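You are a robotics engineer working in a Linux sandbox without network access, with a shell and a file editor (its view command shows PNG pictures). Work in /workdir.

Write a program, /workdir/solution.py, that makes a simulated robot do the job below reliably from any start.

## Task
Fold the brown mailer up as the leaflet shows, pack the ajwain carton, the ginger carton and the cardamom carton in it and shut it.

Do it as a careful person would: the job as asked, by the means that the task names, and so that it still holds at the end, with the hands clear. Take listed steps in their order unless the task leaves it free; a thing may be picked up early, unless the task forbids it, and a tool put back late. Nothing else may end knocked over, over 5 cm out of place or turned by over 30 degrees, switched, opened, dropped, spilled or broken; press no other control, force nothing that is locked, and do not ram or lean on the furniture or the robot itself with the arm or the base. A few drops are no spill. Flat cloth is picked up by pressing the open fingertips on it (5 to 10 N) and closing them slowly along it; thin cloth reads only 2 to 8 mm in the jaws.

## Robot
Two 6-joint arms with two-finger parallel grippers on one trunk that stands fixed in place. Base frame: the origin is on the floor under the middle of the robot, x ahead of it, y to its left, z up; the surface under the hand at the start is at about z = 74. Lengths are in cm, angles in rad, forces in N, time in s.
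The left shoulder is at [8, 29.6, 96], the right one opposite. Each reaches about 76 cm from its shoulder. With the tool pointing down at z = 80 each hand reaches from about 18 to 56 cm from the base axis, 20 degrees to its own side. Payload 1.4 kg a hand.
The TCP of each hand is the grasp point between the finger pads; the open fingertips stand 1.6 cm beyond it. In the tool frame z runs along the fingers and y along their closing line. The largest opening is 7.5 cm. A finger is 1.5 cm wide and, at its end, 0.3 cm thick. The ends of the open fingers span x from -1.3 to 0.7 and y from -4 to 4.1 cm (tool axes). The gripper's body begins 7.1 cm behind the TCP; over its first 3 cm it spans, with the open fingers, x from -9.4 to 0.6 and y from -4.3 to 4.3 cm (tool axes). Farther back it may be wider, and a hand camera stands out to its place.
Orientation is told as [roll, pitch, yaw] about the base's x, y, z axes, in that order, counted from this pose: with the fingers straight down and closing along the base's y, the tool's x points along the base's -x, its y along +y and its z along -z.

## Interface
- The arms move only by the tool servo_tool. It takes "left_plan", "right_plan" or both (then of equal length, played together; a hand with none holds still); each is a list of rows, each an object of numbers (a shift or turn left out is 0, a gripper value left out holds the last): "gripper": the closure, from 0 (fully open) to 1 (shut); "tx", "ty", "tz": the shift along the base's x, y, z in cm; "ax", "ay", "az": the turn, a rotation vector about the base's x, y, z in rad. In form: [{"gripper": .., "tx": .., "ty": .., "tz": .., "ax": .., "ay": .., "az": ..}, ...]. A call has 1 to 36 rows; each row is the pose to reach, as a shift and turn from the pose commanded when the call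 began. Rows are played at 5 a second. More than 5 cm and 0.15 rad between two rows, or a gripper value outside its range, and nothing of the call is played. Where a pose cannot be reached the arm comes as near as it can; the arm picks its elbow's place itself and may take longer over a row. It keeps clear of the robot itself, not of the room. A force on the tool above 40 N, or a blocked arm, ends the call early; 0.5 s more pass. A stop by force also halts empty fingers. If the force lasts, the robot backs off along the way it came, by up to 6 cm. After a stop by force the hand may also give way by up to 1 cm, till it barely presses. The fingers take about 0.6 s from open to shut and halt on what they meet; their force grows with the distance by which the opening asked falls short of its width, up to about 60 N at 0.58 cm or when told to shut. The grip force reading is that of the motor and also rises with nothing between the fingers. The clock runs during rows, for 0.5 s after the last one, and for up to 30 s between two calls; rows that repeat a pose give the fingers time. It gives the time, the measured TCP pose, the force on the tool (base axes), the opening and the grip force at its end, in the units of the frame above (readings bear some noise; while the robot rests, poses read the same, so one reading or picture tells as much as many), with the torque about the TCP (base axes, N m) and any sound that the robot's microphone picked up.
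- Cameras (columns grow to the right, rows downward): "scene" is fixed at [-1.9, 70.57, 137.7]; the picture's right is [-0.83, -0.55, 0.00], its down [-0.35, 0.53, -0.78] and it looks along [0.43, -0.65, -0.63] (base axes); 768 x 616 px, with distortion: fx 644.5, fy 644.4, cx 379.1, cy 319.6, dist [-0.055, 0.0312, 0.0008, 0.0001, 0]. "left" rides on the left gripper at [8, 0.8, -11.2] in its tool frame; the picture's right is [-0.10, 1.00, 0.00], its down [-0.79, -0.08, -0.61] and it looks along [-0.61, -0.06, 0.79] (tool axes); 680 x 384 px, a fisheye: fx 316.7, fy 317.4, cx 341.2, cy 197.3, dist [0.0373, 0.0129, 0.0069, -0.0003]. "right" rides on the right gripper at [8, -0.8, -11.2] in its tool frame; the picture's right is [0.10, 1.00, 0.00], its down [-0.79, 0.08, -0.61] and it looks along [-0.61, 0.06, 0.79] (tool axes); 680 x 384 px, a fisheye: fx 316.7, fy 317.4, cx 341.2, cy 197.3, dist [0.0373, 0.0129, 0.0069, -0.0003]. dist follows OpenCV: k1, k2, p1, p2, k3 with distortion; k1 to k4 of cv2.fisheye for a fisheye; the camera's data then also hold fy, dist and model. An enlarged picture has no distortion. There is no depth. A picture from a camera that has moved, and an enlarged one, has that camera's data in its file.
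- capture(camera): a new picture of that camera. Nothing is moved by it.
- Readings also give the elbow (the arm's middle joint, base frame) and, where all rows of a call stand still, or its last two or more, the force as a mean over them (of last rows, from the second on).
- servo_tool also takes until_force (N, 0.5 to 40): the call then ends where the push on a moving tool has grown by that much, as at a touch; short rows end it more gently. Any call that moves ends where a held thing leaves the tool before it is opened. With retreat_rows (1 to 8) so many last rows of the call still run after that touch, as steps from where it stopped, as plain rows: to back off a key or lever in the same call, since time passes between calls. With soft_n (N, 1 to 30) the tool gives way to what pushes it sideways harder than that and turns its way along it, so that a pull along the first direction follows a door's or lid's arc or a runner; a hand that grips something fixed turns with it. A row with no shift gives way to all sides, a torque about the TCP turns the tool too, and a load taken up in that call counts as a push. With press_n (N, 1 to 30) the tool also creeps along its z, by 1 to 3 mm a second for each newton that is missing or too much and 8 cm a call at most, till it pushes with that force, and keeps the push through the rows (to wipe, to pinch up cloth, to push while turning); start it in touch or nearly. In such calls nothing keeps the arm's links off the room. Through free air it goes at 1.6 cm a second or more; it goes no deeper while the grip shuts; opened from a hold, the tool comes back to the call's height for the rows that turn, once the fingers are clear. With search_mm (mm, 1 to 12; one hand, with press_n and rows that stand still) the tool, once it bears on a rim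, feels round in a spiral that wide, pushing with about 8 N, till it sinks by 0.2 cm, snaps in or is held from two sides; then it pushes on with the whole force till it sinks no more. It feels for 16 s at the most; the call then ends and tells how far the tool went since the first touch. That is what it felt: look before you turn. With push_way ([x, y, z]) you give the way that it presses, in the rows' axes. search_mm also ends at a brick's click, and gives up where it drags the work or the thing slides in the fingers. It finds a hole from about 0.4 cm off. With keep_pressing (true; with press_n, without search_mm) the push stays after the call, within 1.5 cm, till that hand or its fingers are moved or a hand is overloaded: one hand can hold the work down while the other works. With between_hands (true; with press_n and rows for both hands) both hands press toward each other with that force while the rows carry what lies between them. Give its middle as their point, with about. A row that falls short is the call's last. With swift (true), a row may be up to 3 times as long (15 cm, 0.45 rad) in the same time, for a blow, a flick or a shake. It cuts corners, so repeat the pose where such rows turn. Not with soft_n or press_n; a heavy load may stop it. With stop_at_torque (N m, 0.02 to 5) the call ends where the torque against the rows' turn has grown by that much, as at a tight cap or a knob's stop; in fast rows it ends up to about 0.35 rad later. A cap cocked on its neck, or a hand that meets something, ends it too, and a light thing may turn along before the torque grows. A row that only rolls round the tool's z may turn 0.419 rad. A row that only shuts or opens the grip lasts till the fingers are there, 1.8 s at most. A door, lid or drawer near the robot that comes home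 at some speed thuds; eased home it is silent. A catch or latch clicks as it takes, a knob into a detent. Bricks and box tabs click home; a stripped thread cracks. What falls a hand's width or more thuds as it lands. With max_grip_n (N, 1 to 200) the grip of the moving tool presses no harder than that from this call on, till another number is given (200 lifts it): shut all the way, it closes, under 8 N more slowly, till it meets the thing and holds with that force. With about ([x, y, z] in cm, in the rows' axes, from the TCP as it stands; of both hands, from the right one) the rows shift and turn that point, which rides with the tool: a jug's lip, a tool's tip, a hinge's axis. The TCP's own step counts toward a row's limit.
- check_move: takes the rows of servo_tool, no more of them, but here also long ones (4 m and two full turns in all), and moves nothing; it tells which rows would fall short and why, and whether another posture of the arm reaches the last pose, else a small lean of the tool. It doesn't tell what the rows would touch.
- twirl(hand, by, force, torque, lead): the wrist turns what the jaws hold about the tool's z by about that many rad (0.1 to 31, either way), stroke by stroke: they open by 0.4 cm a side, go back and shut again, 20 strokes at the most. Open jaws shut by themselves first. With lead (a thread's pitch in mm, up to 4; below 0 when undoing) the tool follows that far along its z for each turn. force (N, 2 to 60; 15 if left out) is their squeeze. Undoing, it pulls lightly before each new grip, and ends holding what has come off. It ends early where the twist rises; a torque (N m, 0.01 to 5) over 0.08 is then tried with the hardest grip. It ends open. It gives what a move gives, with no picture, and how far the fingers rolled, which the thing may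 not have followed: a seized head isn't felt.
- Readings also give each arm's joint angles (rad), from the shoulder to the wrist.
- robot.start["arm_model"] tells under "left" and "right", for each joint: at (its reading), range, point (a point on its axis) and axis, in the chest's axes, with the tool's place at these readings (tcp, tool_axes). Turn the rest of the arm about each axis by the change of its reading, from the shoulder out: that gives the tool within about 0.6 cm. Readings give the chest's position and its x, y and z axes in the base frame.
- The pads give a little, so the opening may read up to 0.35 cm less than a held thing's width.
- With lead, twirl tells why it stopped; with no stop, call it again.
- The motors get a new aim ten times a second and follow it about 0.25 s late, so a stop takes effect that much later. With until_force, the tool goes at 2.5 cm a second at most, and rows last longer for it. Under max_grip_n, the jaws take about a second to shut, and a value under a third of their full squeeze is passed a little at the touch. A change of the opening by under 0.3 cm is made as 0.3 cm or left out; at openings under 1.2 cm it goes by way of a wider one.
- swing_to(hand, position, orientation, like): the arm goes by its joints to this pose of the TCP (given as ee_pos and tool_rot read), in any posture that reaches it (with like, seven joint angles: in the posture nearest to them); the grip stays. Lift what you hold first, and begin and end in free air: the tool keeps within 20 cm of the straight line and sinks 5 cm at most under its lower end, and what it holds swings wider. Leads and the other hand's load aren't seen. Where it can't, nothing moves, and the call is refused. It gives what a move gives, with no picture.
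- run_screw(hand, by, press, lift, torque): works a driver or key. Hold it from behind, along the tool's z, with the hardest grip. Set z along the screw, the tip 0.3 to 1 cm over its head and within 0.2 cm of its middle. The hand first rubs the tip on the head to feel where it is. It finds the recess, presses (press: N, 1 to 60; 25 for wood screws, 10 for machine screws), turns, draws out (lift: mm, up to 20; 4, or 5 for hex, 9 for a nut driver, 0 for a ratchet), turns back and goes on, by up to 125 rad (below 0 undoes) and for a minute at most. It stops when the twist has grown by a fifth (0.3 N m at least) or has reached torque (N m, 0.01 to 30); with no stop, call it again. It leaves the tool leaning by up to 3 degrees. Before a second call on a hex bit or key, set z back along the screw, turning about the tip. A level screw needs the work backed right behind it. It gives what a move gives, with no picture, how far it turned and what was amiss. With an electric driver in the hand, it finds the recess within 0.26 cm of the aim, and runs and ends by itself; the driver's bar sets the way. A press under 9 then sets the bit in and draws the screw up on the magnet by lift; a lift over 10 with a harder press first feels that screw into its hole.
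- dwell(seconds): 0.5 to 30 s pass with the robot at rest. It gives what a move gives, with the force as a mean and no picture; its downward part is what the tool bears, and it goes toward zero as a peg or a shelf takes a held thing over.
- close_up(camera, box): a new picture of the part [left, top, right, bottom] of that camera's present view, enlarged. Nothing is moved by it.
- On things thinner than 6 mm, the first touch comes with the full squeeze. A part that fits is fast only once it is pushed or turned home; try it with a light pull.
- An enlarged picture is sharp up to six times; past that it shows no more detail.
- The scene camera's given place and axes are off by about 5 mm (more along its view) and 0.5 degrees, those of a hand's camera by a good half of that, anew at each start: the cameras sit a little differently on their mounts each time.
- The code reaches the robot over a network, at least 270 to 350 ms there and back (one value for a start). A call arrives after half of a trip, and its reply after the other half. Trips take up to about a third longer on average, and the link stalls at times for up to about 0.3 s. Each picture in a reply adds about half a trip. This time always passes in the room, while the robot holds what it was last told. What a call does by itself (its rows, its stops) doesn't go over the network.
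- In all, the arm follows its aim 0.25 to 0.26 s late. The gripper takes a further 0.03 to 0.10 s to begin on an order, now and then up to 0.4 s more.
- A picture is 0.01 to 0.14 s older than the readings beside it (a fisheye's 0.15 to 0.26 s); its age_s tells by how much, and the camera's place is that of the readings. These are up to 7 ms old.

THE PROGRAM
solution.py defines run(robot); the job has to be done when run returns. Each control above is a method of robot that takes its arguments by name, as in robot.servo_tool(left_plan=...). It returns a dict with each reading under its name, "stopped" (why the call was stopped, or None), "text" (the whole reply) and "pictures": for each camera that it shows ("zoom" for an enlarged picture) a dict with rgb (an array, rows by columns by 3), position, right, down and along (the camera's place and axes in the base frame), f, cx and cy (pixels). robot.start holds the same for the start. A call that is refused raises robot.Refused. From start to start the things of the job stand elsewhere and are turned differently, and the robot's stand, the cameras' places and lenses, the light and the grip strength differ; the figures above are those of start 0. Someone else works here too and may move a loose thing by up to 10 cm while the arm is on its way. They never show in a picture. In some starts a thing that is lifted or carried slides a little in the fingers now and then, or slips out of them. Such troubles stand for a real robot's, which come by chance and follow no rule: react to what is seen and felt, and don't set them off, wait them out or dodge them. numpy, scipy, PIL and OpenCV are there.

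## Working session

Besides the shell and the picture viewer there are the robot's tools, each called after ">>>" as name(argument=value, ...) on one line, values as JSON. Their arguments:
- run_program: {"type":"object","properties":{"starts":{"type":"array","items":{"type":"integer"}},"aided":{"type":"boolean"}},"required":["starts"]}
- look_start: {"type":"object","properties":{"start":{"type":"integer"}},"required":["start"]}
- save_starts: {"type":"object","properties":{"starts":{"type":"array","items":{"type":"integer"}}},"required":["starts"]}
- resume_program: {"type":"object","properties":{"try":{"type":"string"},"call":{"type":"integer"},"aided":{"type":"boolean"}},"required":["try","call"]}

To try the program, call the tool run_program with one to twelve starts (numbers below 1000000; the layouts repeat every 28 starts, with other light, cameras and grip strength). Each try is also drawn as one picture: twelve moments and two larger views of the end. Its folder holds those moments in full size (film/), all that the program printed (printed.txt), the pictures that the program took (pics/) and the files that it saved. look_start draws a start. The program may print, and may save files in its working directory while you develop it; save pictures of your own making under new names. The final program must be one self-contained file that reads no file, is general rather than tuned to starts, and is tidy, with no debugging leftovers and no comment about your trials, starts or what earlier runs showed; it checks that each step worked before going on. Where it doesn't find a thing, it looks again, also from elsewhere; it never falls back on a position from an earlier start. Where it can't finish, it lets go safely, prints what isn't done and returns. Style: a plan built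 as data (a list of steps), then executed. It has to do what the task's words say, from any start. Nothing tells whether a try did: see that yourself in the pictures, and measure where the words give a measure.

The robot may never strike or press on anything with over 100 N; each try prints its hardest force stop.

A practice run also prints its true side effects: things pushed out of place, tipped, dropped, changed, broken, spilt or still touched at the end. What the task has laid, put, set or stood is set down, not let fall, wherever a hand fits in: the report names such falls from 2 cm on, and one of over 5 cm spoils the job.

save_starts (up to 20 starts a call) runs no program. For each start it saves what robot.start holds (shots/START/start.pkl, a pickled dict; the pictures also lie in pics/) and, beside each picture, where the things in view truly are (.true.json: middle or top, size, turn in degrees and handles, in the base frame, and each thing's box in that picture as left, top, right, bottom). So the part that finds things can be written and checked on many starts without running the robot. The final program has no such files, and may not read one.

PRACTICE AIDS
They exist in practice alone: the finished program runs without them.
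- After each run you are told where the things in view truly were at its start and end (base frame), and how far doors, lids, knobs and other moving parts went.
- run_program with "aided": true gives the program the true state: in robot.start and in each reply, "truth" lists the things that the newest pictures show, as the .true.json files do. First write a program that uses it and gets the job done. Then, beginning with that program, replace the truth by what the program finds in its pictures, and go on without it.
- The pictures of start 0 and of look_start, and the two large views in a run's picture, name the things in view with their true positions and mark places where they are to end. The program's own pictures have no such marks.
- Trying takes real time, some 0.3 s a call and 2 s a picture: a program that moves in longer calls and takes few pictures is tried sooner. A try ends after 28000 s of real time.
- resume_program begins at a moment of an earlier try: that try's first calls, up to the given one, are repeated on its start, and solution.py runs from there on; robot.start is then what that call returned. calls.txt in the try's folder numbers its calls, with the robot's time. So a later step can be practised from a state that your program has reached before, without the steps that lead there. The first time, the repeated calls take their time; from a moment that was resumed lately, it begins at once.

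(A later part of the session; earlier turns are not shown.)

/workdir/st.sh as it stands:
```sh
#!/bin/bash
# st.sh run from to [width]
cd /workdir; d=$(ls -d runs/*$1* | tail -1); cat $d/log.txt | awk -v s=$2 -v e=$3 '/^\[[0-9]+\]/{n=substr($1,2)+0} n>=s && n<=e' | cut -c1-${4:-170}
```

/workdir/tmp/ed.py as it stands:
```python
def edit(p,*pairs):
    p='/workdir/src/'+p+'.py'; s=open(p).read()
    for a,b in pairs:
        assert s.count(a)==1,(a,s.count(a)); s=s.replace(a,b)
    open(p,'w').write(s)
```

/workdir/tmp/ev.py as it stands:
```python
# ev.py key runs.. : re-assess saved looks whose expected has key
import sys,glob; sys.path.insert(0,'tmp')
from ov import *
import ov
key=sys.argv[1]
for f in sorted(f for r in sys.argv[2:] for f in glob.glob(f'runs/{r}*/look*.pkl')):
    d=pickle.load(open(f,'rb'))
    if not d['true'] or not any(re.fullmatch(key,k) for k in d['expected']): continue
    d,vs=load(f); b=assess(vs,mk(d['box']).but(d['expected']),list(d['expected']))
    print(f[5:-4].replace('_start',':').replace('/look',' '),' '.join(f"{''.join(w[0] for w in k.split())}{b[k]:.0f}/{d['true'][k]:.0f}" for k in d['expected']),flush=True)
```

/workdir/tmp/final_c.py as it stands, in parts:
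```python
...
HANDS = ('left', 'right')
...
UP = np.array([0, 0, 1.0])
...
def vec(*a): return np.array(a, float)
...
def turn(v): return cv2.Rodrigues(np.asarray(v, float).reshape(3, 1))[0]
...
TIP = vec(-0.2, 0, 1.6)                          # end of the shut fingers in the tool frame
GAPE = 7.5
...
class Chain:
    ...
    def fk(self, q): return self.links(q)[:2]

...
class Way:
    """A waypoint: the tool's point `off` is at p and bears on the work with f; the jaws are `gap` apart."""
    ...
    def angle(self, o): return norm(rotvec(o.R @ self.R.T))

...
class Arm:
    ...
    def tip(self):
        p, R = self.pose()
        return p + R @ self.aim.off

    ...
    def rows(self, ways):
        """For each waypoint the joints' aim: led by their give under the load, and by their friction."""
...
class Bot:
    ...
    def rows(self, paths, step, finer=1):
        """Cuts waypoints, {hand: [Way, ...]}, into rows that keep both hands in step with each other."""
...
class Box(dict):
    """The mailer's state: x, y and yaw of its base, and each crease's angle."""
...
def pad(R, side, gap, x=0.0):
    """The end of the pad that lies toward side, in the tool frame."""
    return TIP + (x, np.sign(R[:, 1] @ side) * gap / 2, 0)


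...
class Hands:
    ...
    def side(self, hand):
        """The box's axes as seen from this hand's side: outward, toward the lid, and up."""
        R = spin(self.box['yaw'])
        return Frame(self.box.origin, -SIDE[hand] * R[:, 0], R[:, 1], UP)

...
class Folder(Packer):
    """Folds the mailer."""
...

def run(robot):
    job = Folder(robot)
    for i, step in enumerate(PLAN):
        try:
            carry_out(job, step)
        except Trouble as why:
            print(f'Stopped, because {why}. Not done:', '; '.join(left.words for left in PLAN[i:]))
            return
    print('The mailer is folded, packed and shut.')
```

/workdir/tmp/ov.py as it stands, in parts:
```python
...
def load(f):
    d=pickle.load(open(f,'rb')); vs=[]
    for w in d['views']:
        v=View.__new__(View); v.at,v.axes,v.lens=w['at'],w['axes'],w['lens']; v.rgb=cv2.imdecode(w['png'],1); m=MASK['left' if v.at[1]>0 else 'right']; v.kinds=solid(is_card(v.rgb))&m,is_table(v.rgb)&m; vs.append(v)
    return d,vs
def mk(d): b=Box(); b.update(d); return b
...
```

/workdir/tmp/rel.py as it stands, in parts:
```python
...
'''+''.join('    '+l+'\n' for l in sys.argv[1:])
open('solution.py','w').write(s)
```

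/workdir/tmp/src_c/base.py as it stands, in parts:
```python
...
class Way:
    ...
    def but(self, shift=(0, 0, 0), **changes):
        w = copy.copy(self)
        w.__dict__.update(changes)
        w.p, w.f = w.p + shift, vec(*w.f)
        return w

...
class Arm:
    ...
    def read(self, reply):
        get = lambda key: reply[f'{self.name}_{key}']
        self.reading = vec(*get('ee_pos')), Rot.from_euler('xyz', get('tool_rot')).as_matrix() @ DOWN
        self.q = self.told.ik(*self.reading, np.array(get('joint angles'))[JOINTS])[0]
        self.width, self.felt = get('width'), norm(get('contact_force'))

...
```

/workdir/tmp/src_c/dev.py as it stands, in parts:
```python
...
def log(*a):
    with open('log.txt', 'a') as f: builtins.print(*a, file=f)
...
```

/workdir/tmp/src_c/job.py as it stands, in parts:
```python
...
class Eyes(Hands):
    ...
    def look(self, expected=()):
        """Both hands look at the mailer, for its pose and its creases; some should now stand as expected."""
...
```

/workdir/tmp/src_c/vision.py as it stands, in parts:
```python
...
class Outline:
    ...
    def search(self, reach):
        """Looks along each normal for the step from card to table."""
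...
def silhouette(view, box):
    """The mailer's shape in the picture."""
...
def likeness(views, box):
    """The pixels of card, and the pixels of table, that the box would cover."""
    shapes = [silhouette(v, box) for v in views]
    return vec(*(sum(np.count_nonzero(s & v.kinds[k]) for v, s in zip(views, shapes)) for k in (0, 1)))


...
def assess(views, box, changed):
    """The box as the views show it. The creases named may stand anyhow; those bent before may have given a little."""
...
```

```bash
cd /workdir && cat > tmp/bk.py <<'EOF'
import glob,re,pickle
for r in sorted(glob.glob('runs/1[01]*')+glob.glob('runs/09[5-9]*')):
    try: L=open(r+'/log.txt').read()
    except: continue
    out=[]
    for st in (7,8,9):
        m=re.search(r'\[%d\].*?(?=\n\[|\Z)'%st,L,re.S)
        if not m: continue
        for l in re.findall(r'look(\d+) (.*)',m[0]):
            out.append(f'[{st}] '+' '.join(re.findall(r'(?:B|F|Lid):\S+',l[1])))
    if any(len(o)>4 for o in out): print(r[5:],*out)
EOF
python3 tmp/bk.py | cut -c1-150; grep -h TROUBLE runs/1[01]*/log.txt runs/09[5-9]*/log.txt | sed 's/[-0-9.]\+/N/g' | cut -c1-70 | sort | uniq -c | sort -rn | head -30
```

```text
096_start12 [7] Lid:-14/-9 [8] B:78/75 Lid:-14/-9 [9] Lid:-14/-9
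096_start5 [7]  [7] B:105/93 [8] B:109/80 [9] 
098_start0 [7]  [8] Lid:-14/-18 [9] Lid:-14/-18
098_start12 [7] B:90/86 Lid:-14/-8 [8] B:79/75 Lid:-14/-8 [9] Lid:-14/-9
101_start29 [7] B:89/94 [8]  [9] 
101_start32 [7]  [8] Lid:-14/-19 [9] Lid:-14/-19
101_start34 [7] B:93/87 Lid:-14/-4 [8] B:81/75 Lid:-14/-4 [9] Lid:-14/-4
101_start41 [7] B:87/92 [8] F:117/86 [8] F:116/86 [8] F:115/86 [8]  [9] 
103_start32 [7] Lid:-14/-18 [8] Lid:-14/-18 [9] Lid:-14/-18
103_start41 [7] B:87/92 [8] F:139/78 [8]  [9] 
103_start58 [7] B:66/42 Lid:-14/8 [7] B:64/42 Lid:-14/8 [7]  [8] B:87/84 [9] F:80/89
103_start76 [7]  [8] F:121/90 [8]  [9] 
104_start30 [7] B:92/85 Lid:-14/-7 [8] B:91/78 Lid:-14/-7 [9] Lid:-14/-7
104_start49 [7] Lid:-14/-10 [8] Lid:-14/-10 [9] 
104_start53 [7] B:92/88 Lid:-14/-9 [8] B:81/77 Lid:-14/-9 [9] Lid:-14/-9
108_start53 [7] B:90/86 Lid:-14/-7 [8] B:81/77 Lid:-14/-7 [9] Lid:-14/-7
117_start213 [7] B:110/92 [7] B:114/92 [7] B:97/92 [8] F:94/90 B:85/81 [9] 
117_start304 [7]  [8] F:93/89 [9] 
117_start305 [7] Lid:-14/-10 [8]  [9] 
     10 TROUBLE the back stands at N degrees
      8 TROUBLE the finger did not get down along the right wall
      7 TROUBLE the lid does not go all the way down
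      5 TROUBLE the front stands at N degrees
      5 TROUBLE a move ended early: stopped in row N (left hand): the held thi
      4 TROUBLE the tuck stands at N degrees
      4 TROUBLE the left outer stands at N degrees
      4 TROUBLE the left hand cannot reach [N N N]
      4 TROUBLE the jaws missed the ajwain carton
      4 TROUBLE a move was refused: row N steps farther than a row can; nothin
      4 TROUBLE a move ended early: stopped in row N (right hand): the force o
      3 TROUBLE the lid stands at N degrees
      3 TROUBLE the left hand cannot reach [N  N N]
      2 TROUBLE the left wing stands at N degrees
      2 TROUBLE the jaws missed the ginger carton
      2 TROUBLE the finger missed the top of the side wall
      2 TROUBLE the ajwain carton is not in the jaws
      2 TROUBLE a move ended early: stopped in row N (right hand): the held th
      1 TROUBLE the tabs of the right side did not click
      1 TROUBLE the right hand cannot reach [ N N  N]
      1 TROUBLE the left inner wall has caught
      1 TROUBLE the jaws missed the front wall
      1 TROUBLE the ajwain carton lies in the way of the lid
      1 TROUBLE a move fell short: ['right hand out of reach, approached as fa
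      1 TROUBLE a move fell short: ['left hand out of reach, approached as far
      1 TROUBLE a move fell short: ["left hand out of reach, approached as far
      1 TROUBLE a move ended early: right hand out of reach, approached as far
      1 TROUBLE a move ended early: left hand out of reach, approached as far 
```

```bash
cd /workdir && cat tmp/ov.py; cat > tmp/q1.py <<'EOF'
import sys,glob; sys.path.insert(0,'tmp')
from ov import *
f='runs/117_start213/look10.pkl'
d,vs=load(f); b=assess(vs,mk(d['box']).but(d['expected']),list(d['expected'])); t=mk(d['true'])
print({k:round(b[k]) for k in b}, likeness(vs,b)); print({k:round(t[k]) for k in t}, likeness(vs,t))
t=t.but({k:b[k] for k in ('x','y','yaw')})
for a in range(80,126,5): print(a,[likeness([v],t.but(dict(back=a))) for v in vs])
ims=[]
for box in (b,t):
    row=[]
    for v in vs:
        im=v.rgb.copy(); im[v.kinds[0]]=im[v.kinds[0]]//2+(0,100,0); s=silhouette(v,box).view('u1')
        cv2.drawContours(im,cv2.findContours(s,cv2.RETR_LIST,cv2.CHAIN_APPROX_NONE)[0],-1,(255,0,0),1); row.append(im)
    ims.append(np.hstack(row))
cv2.imwrite('tmp/a.png',np.vstack(ims)[...,::-1])
EOF
python3 tmp/q1.py
```

```text
# ov.py run look[,look] : overlay of estimate (red) and truth (green)
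import sys,pickle,glob
exec(''.join(open(f'/workdir/src/{f}.py').read() for f in('base','model','vision')))
import os
MASK={}
_st=pickle.load(open('/workdir/shots/0/start.pkl','rb'))
for _h in HANDS:
    _a=Arm(_h,_st); _v=View(_st['pictures'][_h]); _p,_R=_a.reading
    MASK[_h]=cv2.fillPoly(np.zeros(_v.rgb.shape[:2],'u1'),[_v.pixel(JAWS@_R.T+_p).astype('i4')],1)==0
    if os.environ.get('NOMASK'): MASK[_h][:]=True
def load(f):
    d=pickle.load(open(f,'rb')); vs=[]
    for w in d['views']:
        v=View.__new__(View); v.at,v.axes,v.lens=w['at'],w['axes'],w['lens']; v.rgb=cv2.imdecode(w['png'],1); m=MASK['left' if v.at[1]>0 else 'right']; v.kinds=solid(is_card(v.rgb))&m,is_table(v.rgb)&m; vs.append(v)
    return d,vs
def mk(d): b=Box(); b.update(d); return b
if __name__=='__main__':
  rows=[]
  for n in sys.argv[2].split(','):
    d,vs=load(glob.glob(f'runs/{sys.argv[1]}*/look{int(n):02d}.pkl')[0]); row=[]
    for v in vs:
        im=(255*(v.rgb[...,::-1]/255.)**0.75).astype('u1').copy()
        if d['true']:
            c,_=cv2.findContours(silhouette(v,mk(d['true'])).astype('u1'),0,1); cv2.drawContours(im,c,-1,(0,255,0),1)
        row.append(im)
    rows.append(np.hstack(row))
  cv2.imwrite('tmp/a.jpg',np.vstack(rows))
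{'front': 11, 'back': 119, 'lid': -14, 'tuck': 13, 'left front ear': 0, 'left back ear': -19, 'left outer': 0, 'left top': 0, 'left inner': 0, 'left wing': 0, 'right front ear': 0, 'right back ear': -31, 'right outer': 0, 'right top': 0, 'right inner': 0, 'right wing': 0, 'x': 41, 'y': 7, 'yaw': -157} [56123.    84.]
{'front': 15, 'back': 92, 'lid': -15, 'tuck': 12, 'left front ear': 0, 'left back ear': -38, 'left outer': 0, 'left top': 0, 'left inner': 0, 'left wing': -1, 'right front ear': 0, 'right back ear': -38, 'right outer': 0, 'right top': 0, 'right inner': 0, 'right wing': 0, 'x': 41, 'y': 7, 'yaw': -158} [5.5726e+04 1.1000e+01]
80 [array([4.1924e+04, 3.3000e+01]), array([12681.,    30.])]
85 [array([4.206e+04, 3.300e+01]), array([12999.,    16.])]
90 [array([4.2202e+04, 3.3000e+01]), array([1.3034e+04, 8.0000e+00])]
95 [array([4.2343e+04, 3.3000e+01]), array([13021.,     0.])]
100 [array([4.2454e+04, 3.3000e+01]), array([12996.,     0.])]
105 [array([4.2526e+04, 3.3000e+01]), array([12956.,     0.])]
110 [array([4.2583e+04, 3.7000e+01]), array([12914.,     0.])]
115 [array([42688.,    56.]), array([12880.,     0.])]
120 [array([42775.,    92.]), array([12854.,     0.])]
125 [array([42827.,   164.]), array([12834.,     0.])]
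```

View /workdir/tmp/a.png

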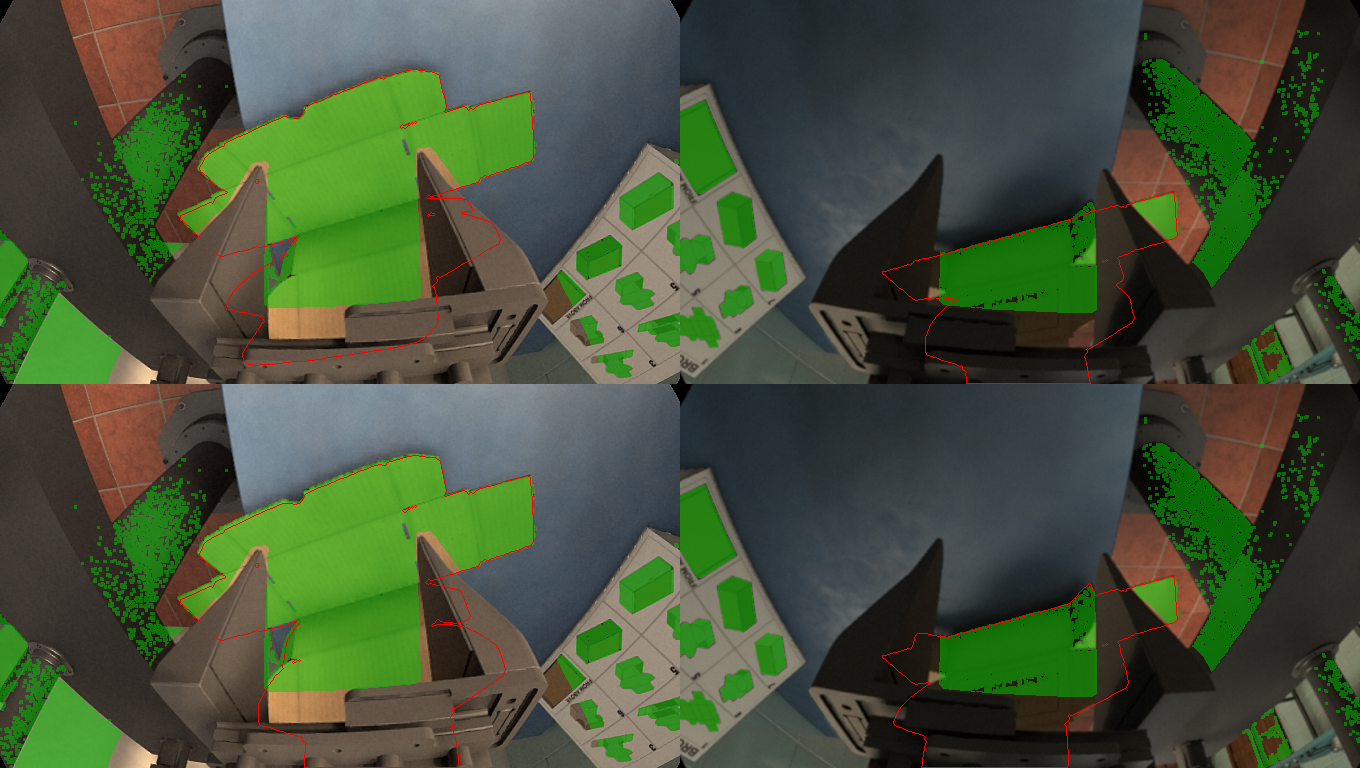

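```bash
cd /workdir && cat > tmp/q2.py <<'EOF'
import glob,pickle,numpy as np
F=[];B=[]
for f in glob.glob('runs/1[01]*/look*.pkl')+glob.glob('runs/09*/look*.pkl'):
    d=pickle.load(open(f,'rb')); t=d['true']
    if t: F.append((t['front'],f)); B.append((t['back'],f))
print(len(F)); print(sorted(F)[-5:]); print(sorted(B)[-8:])
EOF
python3 tmp/q2.py; ./st.sh 117_start219 25 30 200; ./st.sh 117_start305 19 19
```

```text
1448
[(91.2, 'runs/104_start28/look08.pkl'), (91.3, 'runs/103_start63/look09.pkl'), (91.6, 'runs/117_start218/look08.pkl'), (92.0, 'runs/091_start5/look15.pkl'), (93.1, 'runs/096_start5/look08.pkl')]
[(92.8, 'runs/103_start58/look10.pkl'), (92.9, 'runs/104_start39/look08.pkl'), (93.0, 'runs/108_start32/look08.pkl'), (93.1, 'runs/103_start63/look08.pkl'), (93.8, 'runs/101_start29/look09.pkl'), (93.9, 'runs/104_start43/look08.pkl'), (94.4, 'runs/101_start32/look09.pkl'), (94.5, 'runs/103_start32/look08.pkl')]
[25] fold the left lid wing call 445 t=948
  squeezed 0.26 M0,-0.1 y1 |l -19.7,1.7,15.1 P-0,0,0 |r 4.1,-5.8,5.1 P0,-0,0
  creased 2.55 M0.4,-0.6 y1 F=91 B=91 Lid=-1 lw=18 |l -4.9,5.8,13.7 e-0.5,0.6,-0.7 P1,-1,0 |r 4.5,-6.4,5.1 e0.5,-0.7,-0.2 P-1,1,-2
  look23 40.2,0.3,-89 leak5.3 err -0.1,-0.1,-0.1 rbe:83/90
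TROUBLE the left wing stands at 19 degrees
  fail M-0.1,0.1 y0 Lid=-6 lw=16 ajw(5.4,0.6,1.1,6) gin(-5.7,0.1,1.1,0) car(-0.1,0.1,1.1,3)
  look24 40.1,0.3,-89 leak4.6 err -0.1,-0.1,-0.1 rbe:83/90
  squeezed 0.26 M-0.1,0.0 y0 |l -19.7,0.2,14.1 e0,0,-0.4 P-0,-0,1 |r 4.0,-5.9,5.1 P1,-0,1
  creased 2.55 M0.0,-0.1 y0 F=90 Lid=-7 lw=155 |l -4.6,4.1,13.8 e-0.3,0.2,-0.4 P1,0,-1
  look25 40.0,0.2,-89 leak4.1 err -0.1,0,-0.3 rbe:83/90
  end M0,0.1 y0 B=90 Lid=-9 lw=92
[26] fold the right lid wing call 491 t=1065
  squeezed 0.26 M0,-0.1 y0 |l -4.0,-6.0,5.0 P-1,0,2 |r 19.8,0.6,14.5 e0.1,-0.2,-0.4 P-1,0,-0
  creased 2.55 M-0.1,-0.2 y1 Lid=-10 rw=152 |l -4.2,-6.0,5.0 P0,0,-0 |r 4.7,4.3,13.6 e0.4,-0.1,-0.7 P-2,0,-0
  look26 39.7,0.5,-88 leak4.0 err 0,0.1,-0.8 rbe:83/90
  end M0.1,0.0 y1 rw=90
[27] fold the tuck flap call 509 t=1117
  squeezed 0.26 M0.0,-0.1 y1 Lid=-10
  squeezed 0.26 M0.1,-0.1 y1 Lid=-11 Tk=14 |r 6.0,7.7,23.2 P1,-1,0
  folded M0.0,-0.1 y1 B=88 Lid=-16 Tk=101 |r 5.8,4.7,18.5 e-0.2,-1.0,0.3 P-2,3,-4
  look27 39.8,0.4,-88 leak3.0 err 0.2,0.1,-0.7 lw:88/92 rbe:83/90
  end M0.1,-0.2 y1 B=89 Lid=-9 Tk=55
[28] shut the lid call 530 t=1166
  pinned |l -9.2,-3.5,7.8 P-0,-0,-19
   B=91 Lid=0 Tk=61 lt=93 li=87 |r -0.1,1.5,21.1 P1,-1,-0
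   Lid=12 Tk=85 |r -0.1,-0.6,18.2 P0,0,-3
   Lid=8 Tk=114 |r 0.2,-1.6,15.5 e0.2,-0.7,-0.6 P0,1,-2
   Lid=10 Tk=128 |r 0.1,-0.8,14.2 e0.1,0,-0.4 P0,1,-2
   M0.1,-0.3 y-0 Lid=70 Tk=122 |r 0,-0.9,10.0 e0,-0.2,-0.5 P1,-3,-2
STOP stopped in row 2 (right hand): the held thing left the tool; the commanded pose is now the measured one
   M0.2,0.1 y1 Lid=71 Tk=108 |r 0.1,-1.1,10.1 e0.2,-1.2,-1.3 P1,-1,-2
   Lid=75 Tk=102 |r 0.5,-0.8,9.4 e0.5,-0.5,-1.0 P1,-2,-1
  shut Lid=92 Tk=88 |l -18.4,-5.7,14.9 P1,0,-1 |r 0.4,-1.2,7.5 e0.4,0.1,-0.2 P-1,0,-5
  shut
  look28 39.9,0.3,-88 leak1.4 err 0,0,-0.5 Lid:83/92 rbe:83/90
  end M0,0.0 y1
DONE
[19] pack the ajwain carton call 401 t=945
   TEXT every row is in reach
  saw ajwain [37.  49.   0.8] err 0.2,0.1,0
   TEXT every row is in reach
  squeezed 4.71 |l -49.4,-4.3,0.4 P0,-0,1
TROUBLE the ajwain carton is not in the jaws
  fail |l -49.3,-4.3,2.4 P0,0,0
  look21 40.2,-0.4,-90 leak0.1 err -0.1,-0.2,-0.6 Lid:-14/-9 lbe:93/90 rbe:84/90
   TEXT every row is in reach
  saw ajwain [43.4 51.   1.1] err 0.3,0.0,-0
   TEXT every row is in reach
  saw ajwain [43.5 51.   1.1] err 0.3,0,-0
   TEXT every row is in reach
  squeezed 5.08 M-0.2,0.1 y1 |l -51.3,1.9,0.3 P-0,0,0
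  in jaws [ 1.2 -0.   1.9] 4.93
  in jaws [ 1.3 -0.1  0. ] 4.93
  put ajw(3.4,-0.1,1.5,0 tilt7) |l 3.3,-1.2,1.0 e-0.4,-0.4,-0.1 P0,0,-1
  look22 40.2,-0.3,-90 leak0.4 err 0,-0.1,-0.6 Lid:-14/-9 lbe:93/90 rbe:84/90
  end M-0.1,0.0 y1 ajw(3.7,-0.1,1.1,1)
```

```bash
cd /workdir && cat > tmp/e2.py <<'EOF'
import sys
sys.path.insert(0,'tmp')
from ed import edit
edit('vision',
('''    """The ways that a crease might stand: anyhow, or near its angle. A side may be straight, curled, or stand in the box."""
    if not sweep: return [{name: box[name] + d} for d in (-16, -12, -8, -4, -2, 2, 4, 8, 12, 16)]
    if not name.endswith('outer'): return [{name: a} for a in range(-75 * name.endswith(('ear', 'lid', 'wing')), 125, 5)]
''','''    """The ways that a crease might stand: anyhow, or near its angle. The front and back spring back to about upright;
    a side may be straight, curled, or stand in the box."""
    possible = lambda angles: [{name: a} for a in angles if a < 96 or name not in ('front', 'back')]
    if not sweep: return possible(box[name] + vec(-16, -12, -8, -4, -2, 2, 4, 8, 12, 16))
    if not name.endswith('outer'): return possible(range(-75 * name.endswith(('ear', 'lid', 'wing')), 125, 5))
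'''))
EOF
python3 tmp/e2.py && python3 tmp/ev.py 'back' 117_start213 101_start41 103_start58 && python3 tmp/ev.py 'front' 101_start41 103_start41 103_start76 | grep ' flfe\|lfe'
cat > tmp/rel2.py <<'EOF'
import sys
s=open('tmp/final_c.py').read()
s=s[:s.index('def run(robot)')]+'''def run(robot):
    T = {}
    job = Folder(robot); a = job.arm['left']; job.box = Box(40.7, 0.2, -90); S = job.side('left')
    def show(tag):
        r = job.bot.reply
        for c in HANDS:
            for t in robot.capture(camera=c).get('truth', []): T[t['name']] = t
        print(tag, np.round(a.tip(), 2), np.round(job.arm['right'].tip(), 2), r['left_contact_force'], *[(n, t.get('centre'), t.get('now')) for n in (' left wall top', ' lid', ' tuck flap') for t in [T.get('brown mailer' + n, {})]])
    p, R = a.true.fk(a.q)
    way = Way(p + R @ TIP + UP * 0.2, R, 0, f=(0, 0, -19))
    a.sent, a.aim, a.goal, a.loaded, a.lag = a.rows([way])[-1]
    free = way.but(f=(0, 0, 0)); hand = 'left'
    steep = free.but(R=turn(np.cross(S.d(1, 0, 0), UP) * np.radians(15)) @ free.R)
    show('start')
'''+''.join('    '+l+'\n' for l in sys.argv[1:])
open('solution.py','w').write(s)
EOF
python3 tmp/rel2.py "job.go(hand, free); show('free')" "job.go(hand, steep, hold=1); show('steep')" "job.go(hand, steep.but(S.d(0.5, 0, 2)), step=1, hold=1); show('up')" "job.go(hand, steep.but(S.d(0.5, 0, 3)), free.but(S.d(9, -2, 7))); show('out')"
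```

```text
101:41 10 b87/92 lbe-27/-35 rbe-35/-35
101:41 22 b87/87
103:58 08 b89/42 lbe-5/0 rbe-17/0
103:58 09 b78/42 lbe-5/0 rbe-10/0
103:58 10 b86/93 lbe-25/-38 rbe-28/-38
103:58 19 b87/87
117:213 10 b93/92 lbe-19/-38 rbe-35/-38
117:213 11 b114/92 lbe-14/-38 rbe-45/-38
117:213 12 b94/92 lbe-16/-38 rbe-36/-38
117:213 21 b89/88
101:41 11 f86/86 lfe-11/-11 rfe-10/-11
101:41 12 f116/86 lfe-23/-11 rfe-21/-11
101:41 13 f115/86 lfe-23/-11 rfe-21/-11
101:41 14 f89/89 lfe-20/-20 rfe-19/-20
103:41 12 f58/78 lfe-1/-1 rfe-49/-1
103:41 13 f91/90 lfe-23/-23 rfe-23/-23
103:76 10 f102/90 lfe-38/-25 rfe95/-25
103:76 11 f90/90 lfe-24/-25 rfe-25/-25
```

>>> resume_program(try="116_start219", call=521, aided=true)

```text
start 219: the simulator could not run this start; take another
```

```bash
cd /workdir; ls -d runs/11[6-9]* ; ls runs/118* 2>/dev/null; cat runs/118*/printed.txt 2>/dev/null | head; tail -22 solution.py; python3 -c "import ast;ast.parse(open('solution.py').read())"
```

```text
runs/116_start200
runs/116_start209
runs/116_start212
runs/116_start213
runs/116_start214
runs/116_start215
runs/116_start216
runs/116_start217
runs/116_start218
runs/116_start219
runs/116_start220
runs/116_start221
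runs/117_start213
runs/117_start218
runs/117_start219
runs/117_start220
runs/117_start302
runs/117_start303
runs/117_start304
runs/117_start305
runs/117_start306
runs/117_start307
            job.withdraw()
            if attempt == tries - 1: raise


def run(robot):
    T = {}
    job = Folder(robot); a = job.arm['left']; job.box = Box(40.7, 0.2, -90); S = job.side('left')
    def show(tag):
        r = job.bot.reply
        for c in HANDS:
            for t in robot.capture(camera=c).get('truth', []): T[t['name']] = t
        print(tag, np.round(a.tip(), 2), np.round(job.arm['right'].tip(), 2), r['left_contact_force'], *[(n, t.get('centre'), t.get('now')) for n in (' left wall top', ' lid', ' tuck flap') for t in [T.get('brown mailer' + n, {})]])
    p, R = a.true.fk(a.q)
    way = Way(p + R @ TIP + UP * 0.2, R, 0, f=(0, 0, -19))
    a.sent, a.aim, a.goal, a.loaded, a.lag = a.rows([way])[-1]
    free = way.but(f=(0, 0, 0)); hand = 'left'
    steep = free.but(R=turn(np.cross(S.d(1, 0, 0), UP) * np.radians(15)) @ free.R)
    show('start')
    job.go(hand, free); show('free')
    job.go(hand, steep, hold=1); show('steep')
    job.go(hand, steep.but(S.d(0.5, 0, 2)), step=1, hold=1); show('up')
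    job.go(hand, steep.but(S.d(0.5, 0, 3)), free.but(S.d(9, -2, 7))); show('out')
```

>>> resume_program(try="116_start219", call=521, aided=true)

```text
start 219: the program ran to its end; ended at 1152 s after 14 calls; force stops 0; side effects: mailer lid is still touched; picture: runs/119_start219/film.png
truly, at the start (base frame, cm): brown mailer middle [43.7, -6.1, 74.1], turned -81.0 degrees; ajwain carton middle [53.4, 18.2, 74.8], turned 136.0 degrees; brown mailer inside top [44.1, -6.0, 74.3], turned -81.0 degrees; ginger carton middle [44.7, 37.7, 74.8], turned 56.0 degrees; cardamom carton middle [42.5, -41.9, 74.8], turned -119.0 degrees; brown mailer left front ear middle [32.8, 4.3, 74.1], turned to -0.0 degrees (shut 90.0, open 0.0); brown mailer left inner wall middle [40.3, 15.0, 74.1], turned to 0.0 degrees (shut 90.0, open 0.0); brown mailer left wall top middle [40.9, 11.2, 74.1], turned to 0.0 degrees (shut 90.0, open 0.0); brown mailer left outer wall middle [41.6, 7.2, 74.1], turned to -0.0 degrees (shut 90.0, open 0.0); brown mailer front wall middle [34.6, -7.6, 74.1], turned to 0.0 degrees (shut 90.0, open 0.0); brown mailer right front ear middle [36.6, -19.4, 74.1], turned to -0.0 degrees (shut 90.0, open 0.0); brown mailer right outer wall middle [45.9, -19.4, 74.1], turned to -0.0 degrees (shut 90.0, open 0.0); brown mailer left back ear middle [50.8, 7.3, 74.1], turned to 0.0 degrees (shut 90.0, open 0.0); brown mailer right wall top middle [46.5, -23.3, 74.1], turned to 0.0 degrees (shut 90.0, open 0.0); brown mailer right inner wall middle [47.2, -27.2, 74.1], turned to 0.0 degrees (shut 90.0, open 0.0); brown mailer back wall middle [52.9, -4.6, 74.1], turned to -0.0 degrees (shut 90.0, open 0.0)
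truly, at the end (base frame, cm): brown mailer middle [40.6, -1.1, 74.1], turned -92.0 degrees; ajwain carton middle [40.8, -6.7, 75.1], turned 179.0 degrees; brown mailer inside top [41.0, -1.1, 74.3], turned -92.0 degrees; cardamom carton middle [41.0, -1.2, 75.1], turned 178.0 degrees; brown mailer tuck flap middle [35.3, -0.9, 80.1], turned to 99.4 degrees (shut 90.0, open 0.0); brown mailer lid middle [40.7, -1.1, 82.4], turned to 78.8 degrees (shut 90.0, open 0.0); brown mailer front wall middle [34.9, -0.9, 77.8], turned to 89.8 degrees (shut 90.0, open 0.0); brown mailer right lid wing middle [39.9, -9.8, 79.7], turned to 90.2 degrees (shut 90.0, open 0.0); brown mailer right wall top middle [40.2, -10.6, 81.4], turned to 91.0 degrees (shut 90.0, open 0.0); brown mailer right front ear middle [37.1, -10.5, 77.7], turned to 89.5 degrees (shut 90.0, open 0.0); brown mailer right inner wall middle [40.2, -10.2, 77.8], turned to 88.4 degrees (shut 90.0, open 0.0); brown mailer right outer wall middle [40.2, -10.9, 77.8], turned to 89.6 degrees (shut 90.0, open 0.0); brown mailer left lid wing middle [40.6, 7.7, 79.7], turned to 89.0 degrees (shut 90.0, open 0.0); brown mailer back wall middle [46.2, -1.3, 77.8], turned to 91.1 degrees (shut 90.0, open 0.0); brown mailer left wall top middle [40.9, 8.4, 81.4], turned to 93.6 degrees (shut 90.0, open 0.0); brown mailer left outer wall middle [40.9, 8.7, 77.8], turned to 89.6 degrees (shut 90.0, open 0.0)
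truly, parts that move: brown mailer left front ear turns from 90 (shut) to 0 (open) degrees: -0 at the start, -42.2 to 155.1 on the way, 89.5 at the end; brown mailer left inner wall turns from 90 (shut) to 0 (open) degrees: 0 at the start, 0 to 104.9 on the way, 85.8 at the end; brown mailer left wall top turns from 90 (shut) to 0 (open) degrees: 0 at the start, 0 to 99.5 on the way, 93.6 at the end; brown mailer left outer wall turns from 90 (shut) to 0 (open) degrees: -0 at the start, -0 to 90.3 on the way, 89.6 at the end; brown mailer front wall turns from 90 (shut) to 0 (open) degrees: 0 at the start, 0 to 150.6 on the way, 89.8 at the end; brown mailer right front ear turns from 90 (shut) to 0 (open) degrees: -0 at the start, -42.2 to 159.7 on the way, 89.5 at the end; brown mailer right outer wall turns from 90 (shut) to 0 (open) degrees: -0 at the start, -0 to 90.3 on the way, 89.6 at the end; brown mailer left back ear turns from 90 (shut) to 0 (open) degrees: 0 at the start, -66.5 to 152.2 on the way, 89.5 at the end
start [37.52  8.06 82.18] [36.1  -0.51 83.23] [-0.5, -0.4, 18.8] (' left wall top', [41.0, 8.4, 81.4], 94.5) (' lid', [40.8, -1.1, 82.6], 77.0) (' tuck flap', [35.4, -0.9, 80.4], 100.6)
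free [37.56  7.82 82.23] [36.06 -0.52 83.21] [-1.7, 1.3, -1.8] (' left wall top', [41.0, 8.4, 81.4], 93.9) (' lid', [40.8, -1.1, 82.6], 77.3) (' tuck flap', [35.4, -0.9, 80.4], 100.5)
steep [37.7   7.76 82.14] [35.96 -0.53 83.19] [1.4, 0.3, -1.0] (' left wall top', [41.0, 8.4, 81.4], 93.6) (' lid', [40.7, -1.1, 82.5], 78.1) (' tuck flap', [35.3, -0.9, 80.2], 99.9)
up [37.64  8.38 83.86] [35.88 -0.55 83.13] [0.2, -0.2, -1.8] (' left wall top', [41.0, 8.4, 81.4], 93.6) (' lid', [40.7, -1.1, 82.5], 78.2) (' tuck flap', [35.3, -0.9, 80.2], 99.8)
out [35.74 17.06 89.01] [35.74 -0.55 83.14] [3.9, 0.2, 0.0] (' left wall top', [40.9, 8.4, 81.4], 93.6) (' lid', [40.7, -1.1, 82.4], 78.8) (' tuck flap', [35.3, -0.9, 80.1], 99.4)
```

```bash
cd /workdir && cat > tmp/rel3.py <<'EOF'
import sys
s=open('tmp/final_c.py').read()
s=s[:s.index('def run(robot)')]+'''def run(robot):
    T = {}
    job = Folder(robot); a = job.arm['right']; job.box = Box(40.7, -1.1, -92); S = job.side('right'); hand = 'right'
    def show(tag):
        r = job.bot.reply
        for c in HANDS:
            for t in robot.capture(camera=c).get('truth', []): T[t['name']] = t
        print(tag, np.round(a.tip(), 2), r['right_contact_force'], *[(n, t.get('centre'), t.get('now')) for n in (' left wall top', ' lid', ' tuck flap') for t in [T.get('brown mailer' + n, {})]])
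    p, R = a.true.fk(a.q); off = pad(R, S.d(0, 1, 0), GAPE, 0.7)
    way = Way(p + R @ off, R, GAPE, (0, 0, -9), off)
    a.sent, a.aim, a.goal, a.loaded, a.lag = a.rows([way])[-1]
    free = way.but(f=(0, 0, 0))
    show('start')
'''+''.join('    '+l+'\n' for l in sys.argv[1:])
open('solution.py','w').write(s)
EOF
python3 tmp/rel3.py "job.go(hand, free); show('free')" "job.go(hand, free.but(UP * 2)); show('up2')" "job.go(hand, free.but(UP * 8)); show('up8')" "job.go(hand, job.post(hand)); show('post')"
```

```text
(no output)
```

>>> resume_program(try="116_start219", call=528, aided=true)

```text
start 219: the program ran to its end; ended at 1170 s after 14 calls; force stops 0; side effects: none; picture: runs/120_start219/film.png
truly, at the start (base frame, cm): brown mailer middle [43.7, -6.1, 74.1], turned -81.0 degrees; ajwain carton middle [53.4, 18.2, 74.8], turned 136.0 degrees; brown mailer inside top [44.1, -6.0, 74.3], turned -81.0 degrees; ginger carton middle [44.7, 37.7, 74.8], turned 56.0 degrees; cardamom carton middle [42.5, -41.9, 74.8], turned -119.0 degrees; brown mailer left front ear middle [32.8, 4.3, 74.1], turned to -0.0 degrees (shut 90.0, open 0.0); brown mailer left inner wall middle [40.3, 15.0, 74.1], turned to 0.0 degrees (shut 90.0, open 0.0); brown mailer left wall top middle [40.9, 11.2, 74.1], turned to 0.0 degrees (shut 90.0, open 0.0); brown mailer left outer wall middle [41.6, 7.2, 74.1], turned to -0.0 degrees (shut 90.0, open 0.0); brown mailer front wall middle [34.6, -7.6, 74.1], turned to 0.0 degrees (shut 90.0, open 0.0); brown mailer right front ear middle [36.6, -19.4, 74.1], turned to -0.0 degrees (shut 90.0, open 0.0); brown mailer right outer wall middle [45.9, -19.4, 74.1], turned to -0.0 degrees (shut 90.0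, open 0.0); brown mailer left back ear middle [50.8, 7.3, 74.1], turned to 0.0 degrees (shut 90.0, open 0.0); brown mailer right wall top middle [46.5, -23.3, 74.1], turned to 0.0 degrees (shut 90.0, open 0.0); brown mailer right inner wall middle [47.2, -27.2, 74.1], turned to 0.0 degrees (shut 90.0, open 0.0); brown mailer back wall middle [52.9, -4.6, 74.1], turned to -0.0 degrees (shut 90.0, open 0.0)
truly, at the end (base frame, cm): brown mailer left wall top middle [40.9, 8.4, 81.4], turned to 93.8 degrees (shut 90.0, open 0.0); brown mailer left outer wall middle [40.9, 8.8, 77.8], turned to 89.7 degrees (shut 90.0, open 0.0); brown mailer left lid wing middle [41.1, 7.7, 78.5], turned to 89.0 degrees (shut 90.0, open 0.0); brown mailer left inner wall middle [40.9, 8.1, 77.8], turned to 85.8 degrees (shut 90.0, open 0.0); brown mailer right wall top middle [40.2, -10.6, 81.4], turned to 91.0 degrees (shut 90.0, open 0.0); brown mailer right outer wall middle [40.2, -10.9, 77.8], turned to 89.6 degrees (shut 90.0, open 0.0); brown mailer right lid wing middle [40.4, -9.8, 78.5], turned to 90.2 degrees (shut 90.0, open 0.0); brown mailer right inner wall middle [40.2, -10.2, 77.8], turned to 88.4 degrees (shut 90.0, open 0.0); brown mailer lid middle [40.6, -1.1, 81.2], turned to 91.5 degrees (shut 90.0, open 0.0); brown mailer front wall middle [34.9, -0.8, 77.8], turned to 89.4 degrees (shut 90.0, open 0.0); brown mailer tuck flap middle [35.2, -0.9, 77.7], turned to 88.1 degrees (shut 90.0, open 0.0); brown mailer back wall middle [46.2, -1.3, 77.8], turned to 90.9 degrees (shut 90.0, open 0.0)
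truly, parts that move: brown mailer left front ear turns from 90 (shut) to 0 (open) degrees: -0 at the start, -0 to 89.6 on the way, 89.5 at the end; brown mailer left inner wall turns from 90 (shut) to 0 (open) degrees: 0 at the start, 0 to 85.8 on the way, 85.8 at the end; brown mailer left wall top turns from 90 (shut) to 0 (open) degrees: 0 at the start, 0 to 94.5 on the way, 93.8 at the end; brown mailer left outer wall turns from 90 (shut) to 0 (open) degrees: -0 at the start, -0 to 90 on the way, 89.7 at the end; brown mailer front wall turns from 90 (shut) to 0 (open) degrees: 0 at the start, 0 to 89.8 on the way, 89.4 at the end; brown mailer right front ear turns from 90 (shut) to 0 (open) degrees: -0 at the start, -0 to 89.5 on the way, 89.5 at the end; brown mailer right outer wall turns from 90 (shut) to 0 (open) degrees: -0 at the start, -0 to 89.6 on the way, 89.6 at the end; brown mailer left back ear turns from 90 (shut) to 0 (open) degrees: 0 at the start, 0 to 0 on the way, 0 at the end
start [39.51 -1.16 81.72] [1.0, -0.5, 10.4] (' left wall top', [40.9, 8.4, 81.4], 93.8) (' lid', [40.6, -1.1, 81.2], 91.5) (' tuck flap', [35.2, -0.9, 77.7], 88.1)
free [39.59 -1.02 81.78] [-4.4, -2.5, 1.1] (' left wall top', [40.9, 8.4, 81.4], 93.8) (' lid', [40.6, -1.1, 81.2], 91.5) (' tuck flap', [35.2, -0.9, 77.7], 88.1)
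up2 [39.58 -1.09 83.51] [-1.2, -1.7, -2.9] (' left wall top', [40.9, 8.4, 81.4], 93.8) (' lid', [40.6, -1.1, 81.2], 91.5) (' tuck flap', [35.2, -0.9, 77.7], 88.1)
up8 [39.68 -1.17 89.66] [-0.6, -0.9, -2.9] (' left wall top', [40.9, 8.4, 81.4], 93.8) (' lid', [40.6, -1.1, 81.2], 91.5) (' tuck flap', [35.2, -0.9, 77.7], 88.1)
post [ 41.32 -23.46  93.22] [-1.7, 0.1, -1.2] (' left wall top', [40.9, 8.4, 81.4], 93.8) (' lid', [40.6, -1.1, 81.2], 91.5) (' tuck flap', [35.2, -0.9, 77.7], 88.1)
```

```bash
cd /workdir && python3 tmp/rel3.py "pass"
```

```text
(no output)
```

>>> resume_program(try="116_start219", call=529, aided=true)

```text
start 219: the program ran to its end; ended at 1164 s after 2 calls; force stops 0; side effects: none; picture: runs/121_start219/film.png
truly, at the start (base frame, cm): brown mailer middle [43.7, -6.1, 74.1], turned -81.0 degrees; ajwain carton middle [53.4, 18.2, 74.8], turned 136.0 degrees; brown mailer inside top [44.1, -6.0, 74.3], turned -81.0 degrees; ginger carton middle [44.7, 37.7, 74.8], turned 56.0 degrees; cardamom carton middle [42.5, -41.9, 74.8], turned -119.0 degrees; brown mailer left front ear middle [32.8, 4.3, 74.1], turned to -0.0 degrees (shut 90.0, open 0.0); brown mailer left inner wall middle [40.3, 15.0, 74.1], turned to 0.0 degrees (shut 90.0, open 0.0); brown mailer left wall top middle [40.9, 11.2, 74.1], turned to 0.0 degrees (shut 90.0, open 0.0); brown mailer left outer wall middle [41.6, 7.2, 74.1], turned to -0.0 degrees (shut 90.0, open 0.0); brown mailer front wall middle [34.6, -7.6, 74.1], turned to 0.0 degrees (shut 90.0, open 0.0); brown mailer right front ear middle [36.6, -19.4, 74.1], turned to -0.0 degrees (shut 90.0, open 0.0); brown mailer right outer wall middle [45.9, -19.4, 74.1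], turned to -0.0 degrees (shut 90.0, open 0.0); brown mailer left back ear middle [50.8, 7.3, 74.1], turned to 0.0 degrees (shut 90.0, open 0.0); brown mailer right wall top middle [46.5, -23.3, 74.1], turned to 0.0 degrees (shut 90.0, open 0.0); brown mailer right inner wall middle [47.2, -27.2, 74.1], turned to 0.0 degrees (shut 90.0, open 0.0); brown mailer back wall middle [52.9, -4.6, 74.1], turned to -0.0 degrees (shut 90.0, open 0.0)
truly, at the end (base frame, cm): brown mailer right wall top middle [40.9, -17.2, 81.4], turned to 91.0 degrees (shut 90.0, open 0.0); brown mailer right lid wing middle [41.1, -16.4, 78.7], turned to 89.9 degrees (shut 90.0, open 0.0); brown mailer right outer wall middle [40.9, -17.5, 77.8], turned to 89.6 degrees (shut 90.0, open 0.0); brown mailer right inner wall middle [40.9, -16.8, 77.8], turned to 88.4 degrees (shut 90.0, open 0.0); brown mailer left wall top middle [42.6, 1.8, 81.4], turned to 93.6 degrees (shut 90.0, open 0.0); brown mailer lid middle [41.8, -7.7, 81.4], turned to 89.6 degrees (shut 90.0, open 0.0); brown mailer left outer wall middle [42.6, 2.1, 77.8], turned to 89.6 degrees (shut 90.0, open 0.0); brown mailer left lid wing middle [42.6, 1.0, 78.7], turned to 89.1 degrees (shut 90.0, open 0.0); brown mailer left inner wall middle [42.5, 1.4, 77.8], turned to 85.9 degrees (shut 90.0, open 0.0); brown mailer back wall middle [47.3, -8.2, 77.8], turned to 91.0 degrees (shut 90.0, open 0.0); brown mailer tuck flap middle [36.4, -7.2, 78.0], turned to 90.1 degrees (shut 90.0, open 0.0); brown mailer front wall middle [36.1, -7.2, 77.8], turned to 89.3 degrees (shut 90.0, open 0.0)
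truly, parts that move: brown mailer left front ear turns from 90 (shut) to 0 (open) degrees: -0 at the start, -0 to -0 on the way, -0 at the end; brown mailer left inner wall turns from 90 (shut) to 0 (open) degrees: 0 at the start, 0 to 85.9 on the way, 85.9 at the end; brown mailer left wall top turns from 90 (shut) to 0 (open) degrees: 0 at the start, 0 to 93.8 on the way, 93.6 at the end; brown mailer left outer wall turns from 90 (shut) to 0 (open) degrees: -0 at the start, -0 to 89.7 on the way, 89.6 at the end; brown mailer front wall turns from 90 (shut) to 0 (open) degrees: 0 at the start, 0 to 89.4 on the way, 89.3 at the end; brown mailer right front ear turns from 90 (shut) to 0 (open) degrees: -0 at the start, -0 to -0 on the way, -0 at the end; brown mailer right outer wall turns from 90 (shut) to 0 (open) degrees: -0 at the start, -0 to 89.6 on the way, 89.6 at the end; brown mailer left back ear turns from 90 (shut) to 0 (open) degrees: 0 at the start, 0 to 0 on the way, 0 at the end
start [ 44.83 -25.84  93.42] [-5.6, -0.7, -1.8] (' left wall top', [42.6, 1.8, 81.4], 93.6) (' lid', [41.8, -7.7, 81.4], 89.6) (' tuck flap', [36.4, -7.2, 78.0], 90.1)
```

```bash
cd /workdir && python3 tmp/rel3.py "job.go(hand, free, free.but(UP * 8), job.post(hand)); show('post')"
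```

```text
(no output)
```

>>> resume_program(try="116_start219", call=528, aided=true)

```text
start 219: the program ran to its end; ended at 1165 s after 5 calls; force stops 0; side effects: none; picture: runs/122_start219/film.png
truly, at the start (base frame, cm): brown mailer middle [43.7, -6.1, 74.1], turned -81.0 degrees; ajwain carton middle [53.4, 18.2, 74.8], turned 136.0 degrees; brown mailer inside top [44.1, -6.0, 74.3], turned -81.0 degrees; ginger carton middle [44.7, 37.7, 74.8], turned 56.0 degrees; cardamom carton middle [42.5, -41.9, 74.8], turned -119.0 degrees; brown mailer left front ear middle [32.8, 4.3, 74.1], turned to -0.0 degrees (shut 90.0, open 0.0); brown mailer left inner wall middle [40.3, 15.0, 74.1], turned to 0.0 degrees (shut 90.0, open 0.0); brown mailer left wall top middle [40.9, 11.2, 74.1], turned to 0.0 degrees (shut 90.0, open 0.0); brown mailer left outer wall middle [41.6, 7.2, 74.1], turned to -0.0 degrees (shut 90.0, open 0.0); brown mailer front wall middle [34.6, -7.6, 74.1], turned to 0.0 degrees (shut 90.0, open 0.0); brown mailer right front ear middle [36.6, -19.4, 74.1], turned to -0.0 degrees (shut 90.0, open 0.0); brown mailer right outer wall middle [45.9, -19.4, 74.1], turned to -0.0 degrees (shut 90.0, open 0.0); brown mailer left back ear middle [50.8, 7.3, 74.1], turned to 0.0 degrees (shut 90.0, open 0.0); brown mailer right wall top middle [46.5, -23.3, 74.1], turned to 0.0 degrees (shut 90.0, open 0.0); brown mailer right inner wall middle [47.2, -27.2, 74.1], turned to 0.0 degrees (shut 90.0, open 0.0); brown mailer back wall middle [52.9, -4.6, 74.1], turned to -0.0 degrees (shut 90.0, open 0.0)
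truly, at the end (base frame, cm): brown mailer left wall top middle [40.9, 8.4, 81.4], turned to 93.8 degrees (shut 90.0, open 0.0); brown mailer left outer wall middle [40.9, 8.8, 77.8], turned to 89.7 degrees (shut 90.0, open 0.0); brown mailer left lid wing middle [41.1, 7.7, 78.5], turned to 89.0 degrees (shut 90.0, open 0.0); brown mailer left inner wall middle [40.9, 8.1, 77.8], turned to 85.8 degrees (shut 90.0, open 0.0); brown mailer right wall top middle [40.2, -10.6, 81.4], turned to 91.0 degrees (shut 90.0, open 0.0); brown mailer right outer wall middle [40.2, -10.9, 77.8], turned to 89.6 degrees (shut 90.0, open 0.0); brown mailer right lid wing middle [40.4, -9.8, 78.5], turned to 90.2 degrees (shut 90.0, open 0.0); brown mailer right inner wall middle [40.2, -10.2, 77.8], turned to 88.4 degrees (shut 90.0, open 0.0); brown mailer lid middle [40.6, -1.1, 81.2], turned to 91.5 degrees (shut 90.0, open 0.0); brown mailer front wall middle [34.9, -0.8, 77.8], turned to 89.4 degrees (shut 90.0, open 0.0); brown mailer tuck flap middle [35.2, -0.9, 77.7], turned to 88.1 degrees (shut 90.0, open 0.0); brown mailer back wall middle [46.2, -1.3, 77.8], turned to 90.9 degrees (shut 90.0, open 0.0)
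truly, parts that move: brown mailer left front ear turns from 90 (shut) to 0 (open) degrees: -0 at the start, -0 to -0 on the way, -0 at the end; brown mailer left inner wall turns from 90 (shut) to 0 (open) degrees: 0 at the start, 0 to 85.8 on the way, 85.8 at the end; brown mailer left wall top turns from 90 (shut) to 0 (open) degrees: 0 at the start, 0 to 93.8 on the way, 93.8 at the end; brown mailer left outer wall turns from 90 (shut) to 0 (open) degrees: -0 at the start, -0 to 89.7 on the way, 89.7 at the end; brown mailer front wall turns from 90 (shut) to 0 (open) degrees: 0 at the start, 0 to 89.4 on the way, 89.4 at the end; brown mailer right front ear turns from 90 (shut) to 0 (open) degrees: -0 at the start, -0 to -0 on the way, -0 at the end; brown mailer right outer wall turns from 90 (shut) to 0 (open) degrees: -0 at the start, -0 to 89.6 on the way, 89.6 at the end; brown mailer left back ear turns from 90 (shut) to 0 (open) degrees: 0 at the start, 0 to 0 on the way, 0 at the end
start [39.51 -1.16 81.72] [1.0, -0.5, 10.4] (' left wall top', [40.9, 8.4, 81.4], 93.8) (' lid', [40.6, -1.1, 81.2], 91.5) (' tuck flap', [35.2, -0.9, 77.7], 88.1)
post [ 41.23 -23.79  93.51] [-3.9, -1.2, -2.0] (' left wall top', [40.9, 8.4, 81.4], 93.8) (' lid', [40.6, -1.1, 81.2], 91.5) (' tuck flap', [35.2, -0.9, 77.7], 88.1)
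```

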